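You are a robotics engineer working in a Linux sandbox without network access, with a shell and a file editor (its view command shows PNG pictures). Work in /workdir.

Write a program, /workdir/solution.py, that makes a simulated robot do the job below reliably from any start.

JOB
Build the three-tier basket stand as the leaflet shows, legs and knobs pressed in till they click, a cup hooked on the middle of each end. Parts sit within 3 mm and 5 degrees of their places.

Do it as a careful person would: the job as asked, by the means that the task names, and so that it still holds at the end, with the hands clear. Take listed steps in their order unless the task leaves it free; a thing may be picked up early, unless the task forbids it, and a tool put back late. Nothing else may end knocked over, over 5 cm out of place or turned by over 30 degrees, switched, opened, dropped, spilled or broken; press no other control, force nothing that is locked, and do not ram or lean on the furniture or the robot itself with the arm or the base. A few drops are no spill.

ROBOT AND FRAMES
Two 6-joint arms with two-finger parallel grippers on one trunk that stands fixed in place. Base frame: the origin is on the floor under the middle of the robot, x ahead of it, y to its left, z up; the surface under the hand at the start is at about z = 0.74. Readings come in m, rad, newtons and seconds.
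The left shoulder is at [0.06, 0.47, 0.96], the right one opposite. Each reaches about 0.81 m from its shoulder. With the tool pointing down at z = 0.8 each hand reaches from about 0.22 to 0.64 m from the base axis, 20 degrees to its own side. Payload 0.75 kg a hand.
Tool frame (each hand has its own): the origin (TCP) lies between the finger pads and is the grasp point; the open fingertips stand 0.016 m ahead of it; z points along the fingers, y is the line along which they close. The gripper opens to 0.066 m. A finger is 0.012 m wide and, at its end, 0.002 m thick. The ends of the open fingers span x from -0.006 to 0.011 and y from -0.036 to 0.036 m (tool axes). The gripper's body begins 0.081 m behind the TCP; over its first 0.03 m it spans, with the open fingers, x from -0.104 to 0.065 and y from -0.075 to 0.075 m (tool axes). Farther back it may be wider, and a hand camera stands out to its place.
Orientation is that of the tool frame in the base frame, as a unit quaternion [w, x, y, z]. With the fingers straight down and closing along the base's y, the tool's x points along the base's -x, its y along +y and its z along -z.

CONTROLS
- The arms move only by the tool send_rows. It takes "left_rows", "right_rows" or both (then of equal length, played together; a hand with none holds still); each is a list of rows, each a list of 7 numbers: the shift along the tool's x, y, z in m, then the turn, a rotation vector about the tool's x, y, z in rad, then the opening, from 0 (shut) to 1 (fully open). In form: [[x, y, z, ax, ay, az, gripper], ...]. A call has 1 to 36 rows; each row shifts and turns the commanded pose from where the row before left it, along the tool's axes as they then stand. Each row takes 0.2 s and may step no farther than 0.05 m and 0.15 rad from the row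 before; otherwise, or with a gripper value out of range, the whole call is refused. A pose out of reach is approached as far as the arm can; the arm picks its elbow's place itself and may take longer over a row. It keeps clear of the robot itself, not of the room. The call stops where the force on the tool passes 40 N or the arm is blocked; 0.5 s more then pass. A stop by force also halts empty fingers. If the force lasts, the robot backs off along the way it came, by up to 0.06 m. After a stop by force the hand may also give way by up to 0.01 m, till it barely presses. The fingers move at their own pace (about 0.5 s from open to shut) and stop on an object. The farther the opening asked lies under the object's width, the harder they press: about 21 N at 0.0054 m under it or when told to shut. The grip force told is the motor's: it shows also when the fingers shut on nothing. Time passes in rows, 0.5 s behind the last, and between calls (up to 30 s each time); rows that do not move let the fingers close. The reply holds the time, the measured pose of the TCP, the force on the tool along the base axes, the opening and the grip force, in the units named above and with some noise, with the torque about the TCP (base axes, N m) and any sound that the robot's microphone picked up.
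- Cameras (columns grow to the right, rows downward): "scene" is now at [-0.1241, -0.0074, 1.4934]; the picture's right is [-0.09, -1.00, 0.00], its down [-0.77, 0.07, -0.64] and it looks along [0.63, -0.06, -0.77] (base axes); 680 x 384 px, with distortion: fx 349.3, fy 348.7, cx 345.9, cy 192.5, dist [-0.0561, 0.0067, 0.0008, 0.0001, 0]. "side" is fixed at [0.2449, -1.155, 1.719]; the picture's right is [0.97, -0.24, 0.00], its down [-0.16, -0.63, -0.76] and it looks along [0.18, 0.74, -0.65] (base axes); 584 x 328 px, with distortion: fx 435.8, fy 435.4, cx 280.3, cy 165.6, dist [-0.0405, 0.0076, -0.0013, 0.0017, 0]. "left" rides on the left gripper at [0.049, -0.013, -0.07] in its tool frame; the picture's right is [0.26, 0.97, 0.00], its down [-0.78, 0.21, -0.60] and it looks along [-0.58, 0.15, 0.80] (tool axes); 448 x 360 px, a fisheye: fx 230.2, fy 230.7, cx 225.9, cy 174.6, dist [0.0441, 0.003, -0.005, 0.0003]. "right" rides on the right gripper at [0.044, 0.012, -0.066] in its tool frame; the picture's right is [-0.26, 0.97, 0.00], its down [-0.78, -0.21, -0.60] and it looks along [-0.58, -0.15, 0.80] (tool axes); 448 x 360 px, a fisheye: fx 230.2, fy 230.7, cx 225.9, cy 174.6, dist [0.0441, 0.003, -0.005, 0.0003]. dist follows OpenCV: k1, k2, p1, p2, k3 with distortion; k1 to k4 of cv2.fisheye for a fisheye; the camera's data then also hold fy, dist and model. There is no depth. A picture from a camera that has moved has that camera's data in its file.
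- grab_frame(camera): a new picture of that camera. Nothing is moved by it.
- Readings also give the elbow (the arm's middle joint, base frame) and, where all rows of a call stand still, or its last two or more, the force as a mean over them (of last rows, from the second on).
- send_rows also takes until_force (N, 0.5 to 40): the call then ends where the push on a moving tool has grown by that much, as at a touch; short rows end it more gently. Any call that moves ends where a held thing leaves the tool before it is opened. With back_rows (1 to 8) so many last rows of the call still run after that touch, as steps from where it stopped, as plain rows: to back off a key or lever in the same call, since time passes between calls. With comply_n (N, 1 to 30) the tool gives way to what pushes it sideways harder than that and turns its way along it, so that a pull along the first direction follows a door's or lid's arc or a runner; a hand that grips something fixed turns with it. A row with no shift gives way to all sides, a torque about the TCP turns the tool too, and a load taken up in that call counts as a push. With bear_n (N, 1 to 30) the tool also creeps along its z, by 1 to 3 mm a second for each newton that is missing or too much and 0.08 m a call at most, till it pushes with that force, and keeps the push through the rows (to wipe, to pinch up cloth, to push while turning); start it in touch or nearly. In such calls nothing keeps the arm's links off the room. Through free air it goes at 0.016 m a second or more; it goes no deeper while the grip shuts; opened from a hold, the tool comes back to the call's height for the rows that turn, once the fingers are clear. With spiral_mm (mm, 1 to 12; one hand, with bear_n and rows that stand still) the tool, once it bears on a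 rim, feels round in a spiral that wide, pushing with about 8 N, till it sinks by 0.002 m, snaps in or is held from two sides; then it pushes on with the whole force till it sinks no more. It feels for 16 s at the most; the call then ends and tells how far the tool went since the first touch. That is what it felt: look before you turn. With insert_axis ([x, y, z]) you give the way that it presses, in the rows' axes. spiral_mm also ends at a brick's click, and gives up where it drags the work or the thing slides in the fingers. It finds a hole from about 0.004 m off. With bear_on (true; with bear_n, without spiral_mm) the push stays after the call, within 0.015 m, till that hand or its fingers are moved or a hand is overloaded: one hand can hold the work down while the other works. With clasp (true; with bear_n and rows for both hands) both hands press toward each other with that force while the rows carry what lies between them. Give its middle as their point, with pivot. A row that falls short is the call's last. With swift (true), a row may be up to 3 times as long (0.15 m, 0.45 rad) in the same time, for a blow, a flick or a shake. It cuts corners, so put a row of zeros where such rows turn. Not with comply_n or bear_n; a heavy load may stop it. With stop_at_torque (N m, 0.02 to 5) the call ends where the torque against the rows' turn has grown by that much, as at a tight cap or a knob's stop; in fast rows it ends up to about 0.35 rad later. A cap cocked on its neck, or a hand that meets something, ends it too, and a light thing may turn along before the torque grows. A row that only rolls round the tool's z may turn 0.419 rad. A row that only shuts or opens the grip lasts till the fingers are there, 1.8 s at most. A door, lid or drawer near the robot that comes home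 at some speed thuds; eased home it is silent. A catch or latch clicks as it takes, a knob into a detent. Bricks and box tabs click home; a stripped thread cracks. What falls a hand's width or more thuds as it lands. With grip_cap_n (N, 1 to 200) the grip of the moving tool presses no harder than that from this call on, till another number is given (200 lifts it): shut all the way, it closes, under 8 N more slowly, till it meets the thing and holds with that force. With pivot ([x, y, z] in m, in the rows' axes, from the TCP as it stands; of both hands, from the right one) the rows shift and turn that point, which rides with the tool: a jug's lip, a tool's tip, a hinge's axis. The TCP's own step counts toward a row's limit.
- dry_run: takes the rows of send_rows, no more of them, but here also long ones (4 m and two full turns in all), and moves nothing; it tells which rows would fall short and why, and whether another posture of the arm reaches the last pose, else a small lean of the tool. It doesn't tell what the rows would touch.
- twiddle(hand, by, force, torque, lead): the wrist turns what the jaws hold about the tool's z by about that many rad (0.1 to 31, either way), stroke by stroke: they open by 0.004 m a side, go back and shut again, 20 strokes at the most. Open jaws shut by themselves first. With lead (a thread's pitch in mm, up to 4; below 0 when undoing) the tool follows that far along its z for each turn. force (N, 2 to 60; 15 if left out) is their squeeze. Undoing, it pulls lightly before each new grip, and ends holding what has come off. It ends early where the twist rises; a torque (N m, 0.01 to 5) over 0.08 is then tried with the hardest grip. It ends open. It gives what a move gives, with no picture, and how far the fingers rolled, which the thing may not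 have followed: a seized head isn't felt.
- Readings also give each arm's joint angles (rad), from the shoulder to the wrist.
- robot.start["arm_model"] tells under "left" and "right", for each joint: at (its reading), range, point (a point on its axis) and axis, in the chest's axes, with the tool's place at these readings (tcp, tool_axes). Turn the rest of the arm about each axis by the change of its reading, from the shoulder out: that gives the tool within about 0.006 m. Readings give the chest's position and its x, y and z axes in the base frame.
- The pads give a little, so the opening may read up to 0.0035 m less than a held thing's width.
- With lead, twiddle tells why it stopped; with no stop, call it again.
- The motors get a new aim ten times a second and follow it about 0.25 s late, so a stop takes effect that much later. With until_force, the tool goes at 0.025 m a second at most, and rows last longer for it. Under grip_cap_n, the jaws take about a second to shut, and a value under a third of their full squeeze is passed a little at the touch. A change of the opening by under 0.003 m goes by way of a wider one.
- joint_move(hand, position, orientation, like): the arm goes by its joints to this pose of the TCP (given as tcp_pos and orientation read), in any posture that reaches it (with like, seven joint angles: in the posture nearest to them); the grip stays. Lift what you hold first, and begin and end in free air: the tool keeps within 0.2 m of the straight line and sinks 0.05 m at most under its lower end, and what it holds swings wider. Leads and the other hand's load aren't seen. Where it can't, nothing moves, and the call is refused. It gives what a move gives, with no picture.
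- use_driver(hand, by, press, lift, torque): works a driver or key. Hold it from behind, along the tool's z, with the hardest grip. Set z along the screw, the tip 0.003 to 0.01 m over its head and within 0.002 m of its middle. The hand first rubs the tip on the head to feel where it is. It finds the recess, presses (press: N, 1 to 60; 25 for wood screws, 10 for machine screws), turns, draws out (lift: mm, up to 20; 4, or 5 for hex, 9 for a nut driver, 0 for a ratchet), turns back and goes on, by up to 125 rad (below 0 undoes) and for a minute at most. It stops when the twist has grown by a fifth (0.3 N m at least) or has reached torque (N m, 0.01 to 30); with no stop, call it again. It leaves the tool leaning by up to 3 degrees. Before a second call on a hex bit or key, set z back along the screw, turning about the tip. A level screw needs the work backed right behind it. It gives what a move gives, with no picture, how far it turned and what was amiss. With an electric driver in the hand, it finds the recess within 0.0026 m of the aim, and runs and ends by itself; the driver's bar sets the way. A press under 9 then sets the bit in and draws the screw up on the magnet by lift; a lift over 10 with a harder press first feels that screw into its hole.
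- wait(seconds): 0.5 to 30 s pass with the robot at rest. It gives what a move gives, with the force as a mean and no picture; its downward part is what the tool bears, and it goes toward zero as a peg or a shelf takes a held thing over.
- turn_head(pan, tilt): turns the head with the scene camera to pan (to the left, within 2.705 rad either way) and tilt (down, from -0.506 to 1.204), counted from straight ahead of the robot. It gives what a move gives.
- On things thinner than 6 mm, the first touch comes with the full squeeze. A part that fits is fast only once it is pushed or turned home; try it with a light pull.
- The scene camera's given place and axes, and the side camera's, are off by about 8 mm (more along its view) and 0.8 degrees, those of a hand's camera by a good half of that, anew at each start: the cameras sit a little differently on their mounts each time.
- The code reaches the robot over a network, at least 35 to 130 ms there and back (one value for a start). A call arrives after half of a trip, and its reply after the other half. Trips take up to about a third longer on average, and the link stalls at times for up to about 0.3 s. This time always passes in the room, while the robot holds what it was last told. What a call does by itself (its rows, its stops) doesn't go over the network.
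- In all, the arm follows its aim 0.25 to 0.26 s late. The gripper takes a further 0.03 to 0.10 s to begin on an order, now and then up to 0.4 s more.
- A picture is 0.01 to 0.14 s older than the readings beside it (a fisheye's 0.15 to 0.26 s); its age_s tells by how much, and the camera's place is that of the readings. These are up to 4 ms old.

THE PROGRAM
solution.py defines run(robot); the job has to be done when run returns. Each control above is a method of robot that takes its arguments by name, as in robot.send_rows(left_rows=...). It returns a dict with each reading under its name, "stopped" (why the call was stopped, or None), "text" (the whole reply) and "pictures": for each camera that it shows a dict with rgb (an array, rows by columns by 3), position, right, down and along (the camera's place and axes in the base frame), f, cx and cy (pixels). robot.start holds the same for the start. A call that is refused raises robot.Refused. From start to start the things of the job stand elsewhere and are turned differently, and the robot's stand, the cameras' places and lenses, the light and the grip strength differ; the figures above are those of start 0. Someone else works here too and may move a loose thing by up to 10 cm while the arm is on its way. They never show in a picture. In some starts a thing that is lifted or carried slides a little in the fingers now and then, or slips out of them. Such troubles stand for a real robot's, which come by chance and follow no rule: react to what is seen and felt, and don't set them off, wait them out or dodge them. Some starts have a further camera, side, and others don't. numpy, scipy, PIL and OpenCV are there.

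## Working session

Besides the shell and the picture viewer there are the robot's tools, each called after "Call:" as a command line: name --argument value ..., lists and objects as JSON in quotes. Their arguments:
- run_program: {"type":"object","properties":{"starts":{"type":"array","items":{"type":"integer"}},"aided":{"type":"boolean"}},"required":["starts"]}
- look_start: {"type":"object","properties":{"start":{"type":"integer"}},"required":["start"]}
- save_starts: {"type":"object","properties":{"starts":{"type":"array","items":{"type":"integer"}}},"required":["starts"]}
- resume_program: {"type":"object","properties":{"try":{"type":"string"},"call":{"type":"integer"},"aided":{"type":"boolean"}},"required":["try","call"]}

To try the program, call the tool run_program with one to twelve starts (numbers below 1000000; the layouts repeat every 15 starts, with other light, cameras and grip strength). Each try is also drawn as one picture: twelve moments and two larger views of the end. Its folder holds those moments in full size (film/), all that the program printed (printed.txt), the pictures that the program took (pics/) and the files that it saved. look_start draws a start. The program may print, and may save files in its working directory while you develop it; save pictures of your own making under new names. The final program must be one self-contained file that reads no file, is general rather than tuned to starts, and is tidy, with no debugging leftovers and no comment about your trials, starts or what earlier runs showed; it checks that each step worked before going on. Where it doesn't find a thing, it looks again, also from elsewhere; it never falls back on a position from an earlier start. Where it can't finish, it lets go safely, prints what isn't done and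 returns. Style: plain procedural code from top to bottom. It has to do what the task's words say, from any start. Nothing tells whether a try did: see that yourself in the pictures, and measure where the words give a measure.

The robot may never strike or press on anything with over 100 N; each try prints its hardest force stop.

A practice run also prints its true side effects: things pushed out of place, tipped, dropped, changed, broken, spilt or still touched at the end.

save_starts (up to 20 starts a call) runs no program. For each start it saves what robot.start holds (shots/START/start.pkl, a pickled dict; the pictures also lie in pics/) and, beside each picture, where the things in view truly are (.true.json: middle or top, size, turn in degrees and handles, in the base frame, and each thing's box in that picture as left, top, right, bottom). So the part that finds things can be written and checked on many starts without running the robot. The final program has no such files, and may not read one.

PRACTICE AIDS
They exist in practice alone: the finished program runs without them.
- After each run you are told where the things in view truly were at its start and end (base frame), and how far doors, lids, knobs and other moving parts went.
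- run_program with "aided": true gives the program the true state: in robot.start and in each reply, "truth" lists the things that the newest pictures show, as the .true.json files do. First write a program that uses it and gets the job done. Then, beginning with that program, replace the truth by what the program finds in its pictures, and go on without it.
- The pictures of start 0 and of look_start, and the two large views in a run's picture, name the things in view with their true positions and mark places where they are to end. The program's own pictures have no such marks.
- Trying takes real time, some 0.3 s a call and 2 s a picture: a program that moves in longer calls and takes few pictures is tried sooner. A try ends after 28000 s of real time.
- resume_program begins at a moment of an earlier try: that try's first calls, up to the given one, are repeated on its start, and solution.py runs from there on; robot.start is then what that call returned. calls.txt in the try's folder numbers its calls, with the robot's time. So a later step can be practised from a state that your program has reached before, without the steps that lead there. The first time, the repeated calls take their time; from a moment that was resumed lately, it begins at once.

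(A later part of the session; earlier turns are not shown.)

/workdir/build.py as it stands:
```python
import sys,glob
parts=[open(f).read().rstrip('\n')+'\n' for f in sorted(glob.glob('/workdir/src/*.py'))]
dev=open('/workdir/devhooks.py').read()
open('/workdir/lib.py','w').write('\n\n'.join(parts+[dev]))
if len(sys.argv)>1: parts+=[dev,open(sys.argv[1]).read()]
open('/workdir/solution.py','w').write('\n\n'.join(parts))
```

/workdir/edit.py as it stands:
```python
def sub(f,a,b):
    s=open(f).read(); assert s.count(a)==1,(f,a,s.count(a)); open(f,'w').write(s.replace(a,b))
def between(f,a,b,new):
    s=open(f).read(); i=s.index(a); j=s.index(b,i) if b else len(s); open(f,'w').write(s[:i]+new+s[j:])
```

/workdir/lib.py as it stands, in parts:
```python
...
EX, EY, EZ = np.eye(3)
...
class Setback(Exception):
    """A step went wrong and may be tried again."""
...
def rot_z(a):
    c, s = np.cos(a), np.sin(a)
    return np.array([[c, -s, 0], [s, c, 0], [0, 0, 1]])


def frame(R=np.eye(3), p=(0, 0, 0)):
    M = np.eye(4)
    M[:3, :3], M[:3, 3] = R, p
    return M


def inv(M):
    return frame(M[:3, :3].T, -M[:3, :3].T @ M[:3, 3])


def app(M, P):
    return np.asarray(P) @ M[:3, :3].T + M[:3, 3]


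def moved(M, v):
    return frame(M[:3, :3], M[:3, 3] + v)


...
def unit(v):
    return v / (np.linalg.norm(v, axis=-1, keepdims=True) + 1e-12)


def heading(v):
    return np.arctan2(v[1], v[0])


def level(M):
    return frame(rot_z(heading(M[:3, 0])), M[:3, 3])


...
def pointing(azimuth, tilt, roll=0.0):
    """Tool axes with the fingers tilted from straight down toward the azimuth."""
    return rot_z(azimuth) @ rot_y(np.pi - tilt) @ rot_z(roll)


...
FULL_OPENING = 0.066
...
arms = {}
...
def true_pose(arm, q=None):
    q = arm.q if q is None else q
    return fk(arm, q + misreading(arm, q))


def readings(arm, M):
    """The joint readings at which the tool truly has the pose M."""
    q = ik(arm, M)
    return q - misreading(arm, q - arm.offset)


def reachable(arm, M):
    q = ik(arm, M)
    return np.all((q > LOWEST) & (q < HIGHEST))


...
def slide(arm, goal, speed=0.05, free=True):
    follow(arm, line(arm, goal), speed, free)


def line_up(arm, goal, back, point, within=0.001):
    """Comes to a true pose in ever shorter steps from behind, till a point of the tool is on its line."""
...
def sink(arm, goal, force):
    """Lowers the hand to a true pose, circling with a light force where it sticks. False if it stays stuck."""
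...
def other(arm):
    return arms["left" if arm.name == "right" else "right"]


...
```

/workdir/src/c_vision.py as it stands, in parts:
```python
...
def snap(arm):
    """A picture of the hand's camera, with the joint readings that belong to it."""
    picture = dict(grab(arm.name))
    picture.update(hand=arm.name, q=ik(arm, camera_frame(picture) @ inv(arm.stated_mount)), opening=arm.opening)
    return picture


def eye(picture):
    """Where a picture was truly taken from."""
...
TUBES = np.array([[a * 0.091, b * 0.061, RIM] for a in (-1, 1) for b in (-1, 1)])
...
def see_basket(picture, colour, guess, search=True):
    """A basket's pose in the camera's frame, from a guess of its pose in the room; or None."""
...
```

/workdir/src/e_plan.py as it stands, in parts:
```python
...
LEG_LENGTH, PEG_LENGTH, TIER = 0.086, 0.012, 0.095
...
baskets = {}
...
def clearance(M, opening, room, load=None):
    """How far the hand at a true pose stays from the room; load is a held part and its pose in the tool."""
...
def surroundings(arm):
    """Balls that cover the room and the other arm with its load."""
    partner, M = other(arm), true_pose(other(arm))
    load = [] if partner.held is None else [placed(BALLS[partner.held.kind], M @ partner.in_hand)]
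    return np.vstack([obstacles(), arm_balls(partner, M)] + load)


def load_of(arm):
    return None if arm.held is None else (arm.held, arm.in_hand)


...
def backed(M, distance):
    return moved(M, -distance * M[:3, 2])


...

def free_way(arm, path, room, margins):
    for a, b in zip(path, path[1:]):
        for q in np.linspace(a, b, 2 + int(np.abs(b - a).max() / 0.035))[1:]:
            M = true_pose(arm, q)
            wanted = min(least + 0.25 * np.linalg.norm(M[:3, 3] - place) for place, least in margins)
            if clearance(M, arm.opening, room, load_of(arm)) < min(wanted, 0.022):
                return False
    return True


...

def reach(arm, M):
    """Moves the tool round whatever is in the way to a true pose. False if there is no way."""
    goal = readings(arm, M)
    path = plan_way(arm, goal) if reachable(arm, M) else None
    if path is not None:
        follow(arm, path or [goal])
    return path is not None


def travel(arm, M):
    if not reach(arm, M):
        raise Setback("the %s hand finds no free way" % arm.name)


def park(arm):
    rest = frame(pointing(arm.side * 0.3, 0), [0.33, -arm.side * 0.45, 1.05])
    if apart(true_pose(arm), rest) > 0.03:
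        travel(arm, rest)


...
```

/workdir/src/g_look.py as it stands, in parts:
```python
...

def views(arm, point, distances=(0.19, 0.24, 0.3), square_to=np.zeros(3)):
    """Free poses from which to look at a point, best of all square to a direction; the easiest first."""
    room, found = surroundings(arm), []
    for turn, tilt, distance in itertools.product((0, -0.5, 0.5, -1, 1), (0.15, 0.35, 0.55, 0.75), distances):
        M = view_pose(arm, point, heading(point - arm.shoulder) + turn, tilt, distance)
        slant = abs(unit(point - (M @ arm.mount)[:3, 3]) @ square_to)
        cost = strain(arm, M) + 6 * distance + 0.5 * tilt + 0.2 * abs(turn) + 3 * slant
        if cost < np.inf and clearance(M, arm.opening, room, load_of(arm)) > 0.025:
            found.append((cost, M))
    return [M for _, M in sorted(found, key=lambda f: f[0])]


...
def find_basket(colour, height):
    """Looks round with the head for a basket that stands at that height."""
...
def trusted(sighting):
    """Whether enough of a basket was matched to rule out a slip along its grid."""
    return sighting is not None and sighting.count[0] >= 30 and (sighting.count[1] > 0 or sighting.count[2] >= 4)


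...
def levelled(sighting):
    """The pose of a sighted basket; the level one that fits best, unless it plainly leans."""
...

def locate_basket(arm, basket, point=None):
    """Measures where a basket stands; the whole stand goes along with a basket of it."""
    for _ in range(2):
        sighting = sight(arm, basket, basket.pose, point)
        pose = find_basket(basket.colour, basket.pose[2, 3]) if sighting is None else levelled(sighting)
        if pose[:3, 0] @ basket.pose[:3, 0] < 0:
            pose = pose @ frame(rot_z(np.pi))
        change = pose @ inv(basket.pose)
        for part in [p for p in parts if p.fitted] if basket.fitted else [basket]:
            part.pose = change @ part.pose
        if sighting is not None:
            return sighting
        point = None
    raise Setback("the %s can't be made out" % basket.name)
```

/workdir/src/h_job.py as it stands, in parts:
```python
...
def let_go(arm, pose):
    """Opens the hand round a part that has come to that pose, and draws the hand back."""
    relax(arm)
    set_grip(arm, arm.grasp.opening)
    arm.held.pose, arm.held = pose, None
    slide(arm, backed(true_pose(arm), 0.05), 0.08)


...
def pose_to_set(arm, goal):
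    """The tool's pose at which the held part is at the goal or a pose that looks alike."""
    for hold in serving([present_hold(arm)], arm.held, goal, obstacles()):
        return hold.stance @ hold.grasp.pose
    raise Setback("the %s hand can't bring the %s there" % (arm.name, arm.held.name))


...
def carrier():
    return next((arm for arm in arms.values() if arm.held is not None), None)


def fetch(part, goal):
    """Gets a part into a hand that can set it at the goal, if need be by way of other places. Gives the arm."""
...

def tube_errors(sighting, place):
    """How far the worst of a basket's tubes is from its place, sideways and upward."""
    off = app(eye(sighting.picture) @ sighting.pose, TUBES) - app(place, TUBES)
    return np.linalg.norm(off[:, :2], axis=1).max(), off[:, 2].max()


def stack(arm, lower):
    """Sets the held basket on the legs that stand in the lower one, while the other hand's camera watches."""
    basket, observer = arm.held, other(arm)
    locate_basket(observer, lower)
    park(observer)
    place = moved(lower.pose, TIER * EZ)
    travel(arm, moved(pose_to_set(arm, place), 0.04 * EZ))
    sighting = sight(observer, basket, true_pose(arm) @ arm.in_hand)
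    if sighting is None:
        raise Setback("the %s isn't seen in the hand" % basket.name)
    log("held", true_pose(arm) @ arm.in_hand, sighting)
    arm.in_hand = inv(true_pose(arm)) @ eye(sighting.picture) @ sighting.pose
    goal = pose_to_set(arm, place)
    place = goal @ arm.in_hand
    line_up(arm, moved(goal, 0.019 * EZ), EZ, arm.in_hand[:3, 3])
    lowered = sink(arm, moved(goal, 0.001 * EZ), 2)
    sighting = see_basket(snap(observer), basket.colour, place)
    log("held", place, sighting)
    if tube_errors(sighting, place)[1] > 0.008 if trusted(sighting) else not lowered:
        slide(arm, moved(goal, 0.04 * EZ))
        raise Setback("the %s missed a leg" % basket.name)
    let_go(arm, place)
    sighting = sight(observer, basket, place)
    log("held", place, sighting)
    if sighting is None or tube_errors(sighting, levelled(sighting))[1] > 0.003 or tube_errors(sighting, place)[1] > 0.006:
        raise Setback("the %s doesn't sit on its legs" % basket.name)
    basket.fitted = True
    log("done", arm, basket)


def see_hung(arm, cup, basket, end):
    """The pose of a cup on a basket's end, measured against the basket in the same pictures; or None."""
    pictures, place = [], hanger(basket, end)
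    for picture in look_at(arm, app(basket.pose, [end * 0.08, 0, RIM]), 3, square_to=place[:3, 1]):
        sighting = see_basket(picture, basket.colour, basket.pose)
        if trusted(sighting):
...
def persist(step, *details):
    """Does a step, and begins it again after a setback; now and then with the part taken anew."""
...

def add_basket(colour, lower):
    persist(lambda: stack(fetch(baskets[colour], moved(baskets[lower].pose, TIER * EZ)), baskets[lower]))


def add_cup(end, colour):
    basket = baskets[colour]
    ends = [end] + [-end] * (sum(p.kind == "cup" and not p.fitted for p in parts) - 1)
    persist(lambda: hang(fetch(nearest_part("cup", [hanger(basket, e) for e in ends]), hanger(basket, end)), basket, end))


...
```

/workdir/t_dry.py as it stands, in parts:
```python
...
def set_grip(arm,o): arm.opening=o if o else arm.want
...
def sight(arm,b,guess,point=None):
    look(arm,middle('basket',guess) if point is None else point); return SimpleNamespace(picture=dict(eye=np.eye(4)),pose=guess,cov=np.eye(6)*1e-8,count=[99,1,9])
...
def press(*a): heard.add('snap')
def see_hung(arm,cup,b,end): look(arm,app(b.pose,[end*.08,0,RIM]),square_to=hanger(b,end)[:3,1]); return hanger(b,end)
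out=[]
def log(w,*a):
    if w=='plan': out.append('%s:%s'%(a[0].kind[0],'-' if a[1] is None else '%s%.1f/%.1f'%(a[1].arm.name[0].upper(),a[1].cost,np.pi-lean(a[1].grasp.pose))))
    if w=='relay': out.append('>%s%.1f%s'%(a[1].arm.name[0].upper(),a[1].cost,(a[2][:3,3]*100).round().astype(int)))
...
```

```bash
cd /workdir; python3 - <<'E'
from edit import *
f='src/e_plan.py'
between(f,'def free_way','def reach(','''def free_way(arm, path, room, ends, margin):
    """Whether a way keeps the margin from the room; less will do near ends that have less."""
    for a, b in zip(path, path[1:]):
        for q in np.linspace(a, b, 2 + int(np.abs(b - a).max() / 0.035))[1:]:
            M = true_pose(arm, q)
            wanted = min(least + 0.25 * np.linalg.norm(M[:3, 3] - place) for place, least in ends)
            if clearance(M, arm.opening, room, load_of(arm)) < min(wanted, margin):
                return False
    return True


def plan_way(arm, goal):
    """Joint angles that lead through free air to the goal's, or None."""
    room, ends, detours = surroundings(arm), [], []
    for q in (arm.q, goal):
        M = true_pose(arm, q)
        ends.append((M[:3, 3], clearance(M, arm.opening, room, load_of(arm)) - 0.004))
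        inward = unit((arm.shoulder - M[:3, 3]) * [1, 1, 0])
        stops = [moved(M, up * EZ + back * inward) for up in (0, 0.04, 0.09, 0.15, 0.23, 0.3) for back in (0, 0.05, 0.12, 0.2)]
        stops += [backed(M, 0.06), moved(backed(M, 0.06), 0.1 * EZ), frame(pointing(heading(-inward), 0.7), M[:3, 3] + 0.2 * EZ)]
        detours.append([q] + [readings(arm, stop) for stop in stops[1:] if reachable(arm, stop)])
    for margin in (0.022, 0.012, 0.005) if ends[1][1] > -0.004 else ():
        outs = [q for q in detours[0] if free_way(arm, [arm.q, q], room, ends, margin)]
        ins = [q for q in detours[1] if free_way(arm, [q, goal], room, ends, margin)]
        paths = [[arm.q, a, b, goal] for a in outs for b in ins]
        for path in sorted(paths, key=lambda p: np.linalg.norm(np.diff(p, axis=0) * [1, 1, 1, 0.3, 0.5, 0.2], axis=1).sum()):
            if free_way(arm, path[1:3], room, ends, margin):
                return [b for a, b in zip(path, path[1:]) if np.any(a != b)]
    return None


''')
f='src/g_look.py'
sub(f,'distances=(0.19, 0.24, 0.3), square_to','distances=(0.19, 0.24, 0.3, 0.36), square_to')
sub(f,'(0.15, 0.35, 0.55, 0.75), distances)','(0.15, 0.35, 0.55, 0.75, 0.95), distances)')
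between(f,'def locate_basket',None,'''def shift_to(basket, pose):
    """Notes where a basket stands; the whole stand goes along with a basket of it."""
    if pose[:3, 0] @ basket.pose[:3, 0] < 0:
        pose = pose @ frame(rot_z(np.pi))
    change = (level(pose) if basket.fitted else pose) @ inv(basket.pose)
    for part in [p for p in parts if p.fitted] if basket.fitted else [basket]:
        part.pose = change @ part.pose


def locate_basket(arm, basket, point=None):
    """Measures where a basket stands, if need be after a look with the head."""
    for aim in (point, None):
        sighting = sight(arm, basket, basket.pose, aim)
        if sighting is not None:
            return shift_to(basket, levelled(sighting))
        shift_to(basket, find_basket(basket.colour, basket.pose[2, 3]))
    raise Setback("the %s can't be made out" % basket.name)
''')
f='src/h_job.py'
between(f,'def stack(','def see_hung','''def stack(arm, lower):
    """Sets the held basket on the legs that stand in the lower one, while the other hand's camera watches."""
    basket, observer = arm.held, other(arm)
    park(observer)
    travel(arm, moved(pose_to_set(arm, moved(lower.pose, TIER * EZ)), 0.04 * EZ))
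    set_grip(observer, FULL_OPENING)
    sighting = sight(observer, basket, true_pose(arm) @ arm.in_hand, lower.pose[:3, 3] + TIER * EZ)
    log("held", true_pose(arm) @ arm.in_hand, sighting)
    if sighting is not None:
        arm.in_hand = inv(true_pose(arm)) @ eye(sighting.picture) @ sighting.pose
        below = see_basket(sighting.picture, lower.colour, lower.pose)
        log("held", lower.pose, below)
        if trusted(below):
            shift_to(lower, levelled(below))
    goal = pose_to_set(arm, moved(lower.pose, TIER * EZ))
    place = goal @ arm.in_hand
    line_up(arm, moved(goal, 0.019 * EZ), EZ, arm.in_hand[:3, 3])
    lowered = sink(arm, moved(goal, 0.001 * EZ), 2)
    sighting = sighting and see_basket(snap(observer), basket.colour, place)
    log("held", place, sighting)
    if highest_tube(sighting, place) > 0.008 if trusted(sighting) else not lowered:
        slide(arm, moved(goal, 0.04 * EZ))
        raise Setback("the %s missed a leg" % basket.name)
    park(observer)
    let_go(arm, place)
    sighting = sight(arm, basket, place)
    log("held", place, sighting)
    if sighting is None or highest_tube(sighting, place) > 0.006:
        raise Setback("the %s doesn't sit on its legs" % basket.name)
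    basket.fitted = True
    shift_to(basket, levelled(sighting))
    log("done", arm, basket)


''')
between(f,'def tube_errors','def stack(','''def highest_tube(sighting, place):
    """How far the highest of a sighted basket's tubes is above its place."""
    return (app(eye(sighting.picture) @ sighting.pose, TUBES) - app(place, TUBES))[:, 2].max()


''')
between(f,'def add_basket','def add_cup','''def put_on(basket, lower):
    if carrier() is None:
        arm = min(arms.values(), key=lambda a: np.linalg.norm(a.shoulder - lower.pose[:3, 3]))
        park(other(arm))
        locate_basket(arm, lower)
    stack(fetch(basket, moved(lower.pose, TIER * EZ)), lower)


def add_basket(colour, lower):
    persist(put_on, baskets[colour], baskets[lower])


''')
E
python3 build.py; cat > dry.sh <<'E'
python3 t_dry.py 9 0 1 2 3 4 5 6 > tmp/s1.txt 2>&1 & python3 t_dry.py 7 8 10 11 12 13 14 > tmp/s2.txt 2>&1; wait; cat tmp/s1.txt tmp/s2.txt | grep -v '^ *$' | awk '!s[$0]++' | cut -c1-320 | tail -50
E
bash dry.sh
```

```text
9 24s l:R0.6/0.2 l:R1.7/0.8 l:R0.3/0.4 l:L3.2/0.9 b:- >L0.4[31  0 88] l:R0.3/0.4 l:- >L2.3[41 -8 75] l:R0.6/0.7 l:R0.2/0.4 l:L0.8/0.7 b:R0.3/0.0 k:R2.1/0.8 k:R1.5/0.8 k:R0.7/0.4 k:R1.7/0.8 c:- 
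   Stopped, since no hand can bring the cup to its place. Not done: the first cup, the second cup.
0 26s >R1.2[35  8 75] l:R0.5/0.2 l:R1.5/0.7 l:R0.3/0.3 l:L1.2/0.4 b:L1.4/0.6 l:L0.8/0.7 l:R0.2/0.5 l:L0.1/0.5 l:R0.2/0.4 b:R0.3/0.0 k:L1.3/0.8 k:R1.4/0.8 k:R0.5/0.4 k:R0.6/0.3 c:- >L0.6[54 36 74] c:L1.4/0.8 c:R0.5/0.0
1 24s l:R0.4/0.4 l:R1.5/0.8 l:R0.5/0.2 l:L1.3/0.3 b:R1.0/0.4 l:L0.9/0.7 l:R0.2/0.5 l:L0.1/0.5 l:R0.2/0.4 b:R0.4/0.0 k:L1.9/0.8 k:R1.8/0.6 k:R1.3/0.4 k:R2.0/0.5 c:- >L0.2[52 34 74] c:L1.4/0.8 c:R0.5/0.0
2 22s l:R0.5/0.2 l:R1.7/0.8 l:R0.3/0.3 l:L1.6/0.4 b:R0.6/0.4 l:R0.2/0.5 l:L0.9/0.8 l:R0.2/0.4 l:L0.1/0.5 b:R0.3/0.0 k:L1.4/0.9 k:R1.7/0.8 k:R1.3/0.8 k:R1.0/0.0 c:L2.0/0.8 c:R1.4/0.4
3 26s >R1.8[ 35 -19  75] l:R0.4/0.5 l:L1.6/0.7 l:R0.5/0.2 l:L0.7/0.3 b:L0.9/0.4 l:L0.5/0.6 l:R0.3/0.4 l:L0.2/0.5 l:R0.2/0.4 b:R0.3/0.2 k:L1.4/0.7 k:R0.8/0.4 k:L1.2/0.4 k:R0.5/0.4 c:- >L0.8[56 39 74] c:L1.1/0.4 c:R0.6/0.2
4 25s l:R0.4/0.3 l:R0.3/0.5 l:R0.5/0.2 l:L1.2/0.4 b:R0.5/0.4 l:L1.1/0.8 l:R0.3/0.5 l:L0.2/0.5 l:R0.3/0.3 b:R0.2/0.0 k:L1.3/0.8 k:R0.5/0.2 k:R0.5/0.4 k:R1.4/0.8 c:- >L0.3[52 29 74] c:L1.4/0.8 c:R0.6/0.0
5 24s l:R0.8/0.3 l:L0.8/0.5 l:R0.3/0.4 l:L0.5/0.2 b:L0.7/0.0 l:L0.2/0.5 l:R0.2/0.5 l:L0.2/0.4 l:R0.2/0.4 b:R0.6/0.4 k:L1.2/0.8 k:R1.2/0.8 k:L0.7/0.4 k:R0.7/0.4 c:- >L0.9[56 43 74] c:L0.6/0.4 c:R0.6/0.4
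6 23s l:R0.4/0.4 l:L1.0/0.3 l:R0.4/0.2 l:L0.5/0.2 b:L0.6/0.4 l:L0.3/0.5 l:R0.3/0.5 l:L0.2/0.4 l:R0.3/0.4 b:R0.4/0.0 k:R0.6/0.3 k:L0.8/0.5 k:R0.6/0.0 k:L1.6/0.9 c:R0.5/0.0 c:L0.8/0.4
7 23s l:R0.6/0.5 l:L0.9/0.5 l:R0.5/0.2 l:L0.5/0.2 b:L0.5/0.4 l:R0.2/0.5 l:L0.5/0.5 l:R0.2/0.4 l:L0.2/0.4 b:R0.6/0.4 k:L1.6/0.8 k:R3.2/1.0 k:L0.7/0.4 k:R0.6/0.4 c:L0.8/0.4 c:R0.6/0.2
8 24s l:R0.4/0.3 l:R0.3/0.5 l:R0.5/0.2 l:L1.4/0.4 b:R1.0/0.4 l:L1.2/0.8 l:R0.3/0.5 l:L0.2/0.5 l:R0.3/0.3 b:R0.2/0.0 k:L1.5/0.8 k:R1.5/0.7 k:R1.6/0.8 k:R0.7/0.1 c:L1.4/0.8 c:R0.4/0.0
10 26s l:R0.4/0.4 l:R1.7/0.8 l:R0.5/0.2 l:L1.4/0.3 b:L1.3/0.6 l:L1.1/0.7 l:R0.3/0.5 l:L0.1/0.5 l:R0.2/0.4 b:R0.3/0.0 k:L1.3/0.8 k:R1.2/0.8 k:R0.6/0.5 k:R0.9/0.1 c:- >L0.2[46 21 75] c:L1.4/0.8 c:- >R1.2[ 50 -42  75] c:R0.5/0.2
11 23s l:R0.5/0.2 l:R1.5/0.8 l:R0.3/0.3 l:L1.4/0.3 b:R0.9/0.4 l:R0.2/0.5 l:L1.3/0.8 l:R0.2/0.4 l:L0.2/0.5 b:R0.3/0.2 k:L1.3/0.8 k:R0.5/0.3 k:R0.5/0.4 k:R0.6/0.3 c:- >L0.1[50 33 74] c:L1.4/0.8 c:R0.6/0.0
12 24s l:R0.4/0.4 l:R1.5/0.8 l:R0.5/0.2 l:L1.2/0.3 b:R0.9/0.4 l:L0.9/0.7 l:R0.3/0.5 l:L0.1/0.5 l:R0.2/0.4 b:R0.3/0.0 k:R2.7/0.9 k:R1.3/0.8 k:R1.3/0.8 k:R1.2/0.6 c:L1.4/0.8 c:R0.5/0.2
13 24s l:R0.4/0.4 l:L0.8/0.3 l:R0.4/0.2 l:L0.5/0.2 b:L0.6/0.4 l:L0.5/0.4 l:R0.3/0.5 l:L0.2/0.4 l:R0.3/0.4 b:R0.3/0.2 k:L1.3/0.8 k:R0.9/0.3 k:R0.7/0.4 k:R0.7/0.0 c:L1.9/0.6 c:R1.4/0.2
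14 27s >R0.8[ 56 -55  74] l:R0.4/0.4 l:R1.5/0.8 l:R0.5/0.2 l:L1.3/0.4 b:L1.2/0.6 l:L0.9/0.7 l:R0.3/0.5 l:L0.1/0.5 l:R0.2/0.4 b:R0.3/0.0 k:R0.6/0.3 k:L1.2/0.8 k:R0.7/0.0 k:R0.6/0.4 c:R0.7/0.4 c:L2.3/0.6
```

```bash
cd /workdir; ls; wc -l src/*.py
```

```text
__pycache__
an1.py
build.py
dev.py
devhooks.py
dry.sh
edit.py
exp1.py
exp10.py
exp11.py
exp12.py
exp13.py
exp14.py
exp2.py
exp3.py
exp4.py
exp5.py
exp6.py
exp7.py
exp8.py
exp9.py
full.py
kin.py
lib.py
mont.py
off.py
old
pics
runs
shots
solution.py
src
start0
t1.py
t2.py
t3.py
t4.py
t5.py
t6.py
t7.py
t8.py
t9.py
t_dry.py
t_survey.py
tmp
vis.py
  100 src/a_geometry.py
  273 src/b_arm.py
  212 src/c_vision.py
   71 src/d_calib.py
  269 src/e_plan.py
  139 src/f_small.py
  435 src/g_look.py
  455 src/h_job.py
 1954 total
```

```bash
cd /workdir; cat src/a_geometry.py src/b_arm.py
```

```text
"""Builds the three-tier basket stand: legs, yellow basket, legs, green basket, knobs, cups."""
import itertools
from types import SimpleNamespace

import cv2
import numpy as np
from scipy.optimize import linear_sum_assignment
from scipy.spatial import ConvexHull
from scipy.spatial.transform import Rotation

# ---------------------------------------------------------------- geometry

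EX, EY, EZ = np.eye(3)


class GiveUp(Exception):
    """A step can't be done."""


class Setback(Exception):
    """A step went wrong and may be tried again."""


def rot(v):
    return cv2.Rodrigues(np.asarray(v, float))[0]


def rot_y(a):
    c, s = np.cos(a), np.sin(a)
    return np.array([[c, 0, s], [0, 1, 0], [-s, 0, c]])


def rot_z(a):
    c, s = np.cos(a), np.sin(a)
    return np.array([[c, -s, 0], [s, c, 0], [0, 0, 1]])


def frame(R=np.eye(3), p=(0, 0, 0)):
    M = np.eye(4)
    M[:3, :3], M[:3, 3] = R, p
    return M


def inv(M):
    return frame(M[:3, :3].T, -M[:3, :3].T @ M[:3, 3])


def app(M, P):
    return np.asarray(P) @ M[:3, :3].T + M[:3, 3]


def moved(M, v):
    return frame(M[:3, :3], M[:3, 3] + v)


def shift(x):
    """The frame of six numbers: a step and a rotation vector."""
    return frame(rot(x[3:6]), x[:3])


def gap(M):
    return np.r_[M[:3, 3], Rotation.from_matrix(M[:3, :3]).as_rotvec()]


def apart(A, B):
    return np.linalg.norm(A[:3, 3] - B[:3, 3])


def unit(v):
    return v / (np.linalg.norm(v, axis=-1, keepdims=True) + 1e-12)


def heading(v):
    return np.arctan2(v[1], v[0])


def level(M):
    return frame(rot_z(heading(M[:3, 0])), M[:3, 3])


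def lean(M):
    return np.arccos(np.clip(M[2, 2], -1, 1))


def pointing(azimuth, tilt, roll=0.0):
    """Tool axes with the fingers tilted from straight down toward the azimuth."""
    return rot_z(azimuth) @ rot_y(np.pi - tilt) @ rot_z(roll)


def fit(f, x, loose, rounds=6, soft=2.5):
    """Robust least squares. f gives residuals in sigmas, loose the sigmas of x about zero."""
    x = np.array(x, float)
    prior = np.diag(1 / np.asarray(loose, float) ** 2)
    for _ in range(rounds):
        r = f(x)
        J = np.array([(f(x + e) - r) / 1e-6 for e in np.eye(len(x)) * 1e-6]).T
        w = 1 / (1 + (r / soft) ** 2)
        H = J.T @ (J * w[:, None]) + prior
        x -= np.linalg.solve(H, J.T @ (w * r) + prior @ x)
    return x, np.linalg.inv(H), f(x)
# ---------------------------------------------------------------- arms

UPPER_ARM, ELBOW_BEND, FOREARM, HAND = np.hypot(0.3, 0.06), np.arctan2(0.06, 0.3), 0.3, 0.2
LOWEST = np.array([-1.9, -1.3, 0.47, -2.0, 0.22, -2.85])
HIGHEST = np.array([1.9, 1.17, 2.9, 2.0, 2.1, 2.85])
STIFFNESS = np.array([86.0, 265.0, 240.0, 21.0, 78.0, 21.0])
FULL_OPENING = 0.066

robot = None
arms = {}
heard = set()


def chain(arm, q):
    """The tool's frame, and a point on each joint's axis and the axes, at joint angles q."""
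    s = arm.side
    waist = rot_z(s * q[0])
    elbow = arm.shoulder + waist @ rot_y(q[1] + ELBOW_BEND)[:, 2] * UPPER_ARM
    fore = waist @ rot_y(q[1] + q[2])
    wrist = elbow + fore[:, 2] * FOREARM
    rolled = fore @ rot_z(s * q[3])
    R = rolled @ rot_y(q[4]) @ rot_z(s * q[5])
    return (frame(R, wrist + R[:, 2] * HAND),
            np.array([arm.shoulder, arm.shoulder, elbow, wrist, wrist, wrist]),
            np.array([s * EZ, waist[:, 1], waist[:, 1], s * fore[:, 2], rolled[:, 1], s * R[:, 2]]))


def fk(arm, q):
    return chain(arm, q)[0]


def ik(arm, M):
    d = M[:3, 3] - M[:3, 2] * HAND - arm.shoulder
    span = min(np.linalg.norm(d), UPPER_ARM + FOREARM - 1e-5)
    azimuth, slope = heading(d), np.arctan2(np.hypot(d[0], d[1]), d[2])
    a = np.arccos((UPPER_ARM ** 2 + span ** 2 - FOREARM ** 2) / (2 * UPPER_ARM * span))
    b = np.arccos((FOREARM ** 2 + span ** 2 - UPPER_ARM ** 2) / (2 * FOREARM * span))
    W = (rot_z(azimuth) @ rot_y(slope + b)).T @ M[:3, :3]
    roll, pitch = heading(W[:, 2]), lean(W)
    spin = heading(((rot_z(roll) @ rot_y(pitch)).T @ W)[:, 0])
    s = arm.side
    return np.array([s * azimuth, slope - a - ELBOW_BEND, a + b + ELBOW_BEND, s * roll, pitch, s * spin])


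def jacobian(arm, q):
    M, points, axes = chain(arm, q)
    return np.vstack([np.cross(axes, M[:3, 3] - points).T, axes.T])


def weight(arm, q):
    """The torque of the arm's own weight on each joint, in N m."""
    M, points, axes = chain(arm, q)
    places = [(1.8, points[2], 2), (1.0, points[3], 3), (0.8, points[3] + 0.1 * M[:3, 2], 6)]
    return sum(9.8 * mass * (np.arange(6) < joints) * (axes[:, 1] * (p - points)[:, 0] - axes[:, 0] * (p - points)[:, 1])
               for mass, p, joints in places)


def misreading(arm, q):
    """By how much the true joint angles exceed the read ones."""
    return arm.offset + arm.flex * weight(arm, q)


def true_pose(arm, q=None):
    q = arm.q if q is None else q
    return fk(arm, q + misreading(arm, q))


def readings(arm, M):
    """The joint readings at which the tool truly has the pose M."""
    q = ik(arm, M)
    return q - misreading(arm, q - arm.offset)


def reachable(arm, M):
    q = ik(arm, M)
    return np.all((q > LOWEST) & (q < HIGHEST))


def read_pose(reply, hand):
    w, x, y, z = reply[hand + "_orientation"]
    return frame(Rotation.from_quat([x, y, z, w]).as_matrix(), reply[hand + "_tcp_pos"])


def listen(reply):
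    heard.update(sound for sound in ("snap", "thud") if sound in str(reply.get("heard")))
    return reply


def note(reply):
    """Takes over the readings of a reply."""
    for arm in arms.values():
        arm.q = ik(arm, read_pose(reply, arm.name))
        arm.force = np.array(reply[arm.name + "_force"])
        arm.opening = reply[arm.name + "_opening"]
    return listen(reply)


def play(arm, q):
    """The middle and the half width of the band within which a joint rests off its command."""
    load = weight(arm, q)
    return (arm.droop - load * [0, 0.00178, 0.0016, 0.009, 0.013, 0],
            arm.drag + [0.004, 0.0035, 0.003, 0.0015, 0.001, 0.003] + np.abs(load) * [0, 0.00075, 0.0005, 0, 0, 0])


def command_for(arm, q, step):
    """The command under which each joint, moving the way of the step, is at q in spite of its friction."""
    middle, band = play(arm, q)
    return q + middle + band * np.clip(step / 0.0015, -1, 1)


def learn_play(arm, step):
    """Corrects the joints' bands by where a step through free air has ended."""
    middle, band = play(arm, arm.q)
    off, moving = arm.command - arm.q - middle, np.abs(step) > 0.002
    error = off - np.where(moving, band * np.sign(step), np.clip(off, -band, band))
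    arm.droop = arm.droop + 0.5 * error
    if np.abs(step).max() < 0.06:
        arm.drag = np.clip(arm.drag + 0.1 * moving * np.sign(step) * error, -0.001, 0.005)


def reset_command(arm):
    """Gives the arm a known command, about where it stands."""
    arm.command = arm.q + play(arm, arm.q)[0]
    M = fk(arm, arm.command)
    x, y, z, w = Rotation.from_matrix(M[:3, :3]).as_quat()
    try:
        note(robot.joint_move(hand=arm.name, position=M[:3, 3].tolist(), orientation=[w, x, y, z],
                              like=np.insert(arm.command, 2, 0).tolist()))
    except robot.Refused:
        arm.command = arm.q


def rows_through(arm, commands, speed):
    """Rows that lead through joint commands, easing in and out; speed in m a second."""
    points = np.array([arm.command] + list(commands))
    fine = np.vstack([np.linspace(a, b, 12, endpoint=False) for a, b in zip(points, points[1:])] + [points[-1:]])
    poses = [fk(arm, q) for q in fine]
    steps = np.array([gap(inv(a) @ b) for a, b in zip(poses, poses[1:])])
    length = np.r_[0, np.cumsum(np.maximum.reduce([np.linalg.norm(steps[:, :3], axis=1), np.full(len(steps), 1e-7),
                                                   np.linalg.norm(steps[:, 3:], axis=1) / 3,
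                                                   np.abs(np.diff(fine, axis=0)).max(axis=1) / 4]))]
    count = int(np.ceil(length[-1] / (0.2 * speed)))
    pace = np.r_[0.3, 0.7, np.ones(count - 1), 0.6, 0.25] if count > 2 else np.ones(count)
    at = np.r_[0, np.cumsum(pace)] / pace.sum() * length[-1]
    rows, M = [], poses[0]
    for q in np.array([np.interp(at[1:], length, column) for column in fine.T]).T:
        row = gap(inv(M) @ fk(arm, q)).round(4)
        rows.append(row.tolist() + [arm.grip])
        M = M @ shift(row)
    return rows


def send(arm, commands, speed=0.2):
    """Leads the command through the joint angles."""
    rows = rows_through(arm, commands, speed) + [[0.0] * 6 + [arm.grip]]
    for first in range(0, len(rows), 36):
        reply = note(robot.send_rows(**{arm.name + "_rows": rows[first:first + 36]}))
        if reply["stopped"]:
            reset_command(arm)
            raise Setback("the %s arm was stopped: %s" % (arm.name, reply["stopped"]))
    arm.command = np.array(commands[-1])


def follow(arm, path, speed=0.2, free=True):
    """Moves along joint angles, taking up each joint's play wherever it turns back."""
    path = [arm.q] + list(path)
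    send(arm, [command_for(arm, q, b - a) for a, b in zip(path, path[1:]) for q in (a, b)], speed)
    log("move", arm, path, speed, free)
    if free:
        learn_play(arm, arm.q - path[-2])


def line(arm, goal):
    """Joint angles along the straight way of the tool to a true pose."""
    start = true_pose(arm)
    x = gap(inv(start) @ goal)
    count = 1 + int(np.linalg.norm(x[:3]) / 0.025 + np.linalg.norm(x[3:]) / 0.2)
    return [readings(arm, start @ shift(x * k / count)) for k in range(1, count + 1)]


def slide(arm, goal, speed=0.05, free=True):
    follow(arm, line(arm, goal), speed, free)


def line_up(arm, goal, back, point, within=0.001):
    """Comes to a true pose in ever shorter steps from behind, till a point of the tool is on its line."""
    for distance in (0.005, 0.0015, 0.0003, -0.0007, -0.0015):
        slide(arm, moved(goal, distance * back))
        off = np.linalg.norm(np.cross(app(true_pose(arm), point) - app(goal, point), back))
        log("lineup", arm, app(true_pose(arm), point) - app(goal, point) - distance * back)
        if distance < 0.002 and off < within:
            break


def advance(arm, goal, step=0.0045, lag=0.0045):
    """Feels its way straight to a true pose. False if something holds the hand back."""
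    start = true_pose(arm)
    x, way = gap(inv(start) @ goal), unit((goal - start)[:3, 3])
    count = 1 + int(np.linalg.norm(x[:3]) / step)
    for k in range(1, count + 1):
        M, before = start @ shift(x * k / count), arm.q
        slide(arm, M, 0.04, free=False)
        behind = (M - true_pose(arm))[:3, 3] @ way
        log("advance", arm, (true_pose(arm) - M)[:3, 3])
        if behind > lag:
            return False
        if behind < lag / 2:
            learn_play(arm, arm.q - before)
    return True


def pushing(arm, q, step, force):
    """The command under which the tool, coming to q by the step, pushes with a force."""
    return command_for(arm, q, step) + force @ jacobian(arm, q)[:3] / STIFFNESS


def press(arm, q, force):
    """Bears straight down with so many newtons on what the hand touches at the joint angles q."""
    sinking = np.linalg.lstsq(jacobian(arm, q), [0, 0, -0.002, 0, 0, 0], rcond=None)[0]
    send(arm, [pushing(arm, q, sinking, -force * EZ)], 0.03)


def stir(arm, M, radius, force):
    """Circles round a true pose while bearing down, so that a peg on a rim finds its hole."""
    inward = unit((arm.shoulder - M[:3, 3]) * [1, 1, 0])
    steps = [radius * rot_z(k * np.pi / 3) @ inward for k in range(7)] + [np.zeros(3)]
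    path = [arm.q] + [readings(arm, moved(M, step)) for step in steps]
    send(arm, [pushing(arm, b, b - a, 200 * step - force * EZ) for a, b, step in zip(path, path[1:], steps)], 0.03)
    log("stir", arm, (true_pose(arm) - M)[:3, 3])


def sink(arm, goal, force):
    """Lowers the hand to a true pose, circling with a light force where it sticks. False if it stays stuck."""
    for radius in (0.002, 0.003, 0.004):
        if advance(arm, goal, 0.0032, 0.0035) or "snap" in heard:
            return True
        stir(arm, moved(goal, (true_pose(arm) - goal)[2, 3] * EZ), radius, force)
    return advance(arm, goal, 0.0032, 0.0035) or "snap" in heard


def relax(arm):
    send(arm, [arm.q + play(arm, arm.q)[0]], 0.04)


def set_grip(arm, opening):
    grip = float(np.clip(opening / FULL_OPENING, 0, 1))
    if grip != arm.grip:
        arm.grip = grip
        note(robot.send_rows(**{arm.name + "_rows": [[0.0] * 6 + [grip]] * 3}))


def other(arm):
    return arms["left" if arm.name == "right" else "right"]


def camera_frame(picture):
    u, _, vt = np.linalg.svd(np.array([picture["right"], picture["down"], picture["along"]], float).T)
    return frame(u @ vt, picture["position"])


def begin(the_robot):
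    global robot
    robot = the_robot
    start = robot.start
    for name, side in (("left", -1), ("right", 1)):
        mount = inv(read_pose(start, name)) @ camera_frame(start["pictures"][name])
        arms[name] = SimpleNamespace(
            name=name, side=side, grip=1.0, held=None, offset=np.zeros(6), flex=np.zeros(6), droop=np.zeros(6),
            drag=np.zeros(6), shoulder=np.add(start["arm_model"][name]["point"][1], start["chest position"]),
            stated_mount=mount, mount=mount, lens=start["pictures"][name])
    note(start)
    for arm in arms.values():
        reset_command(arm)
```

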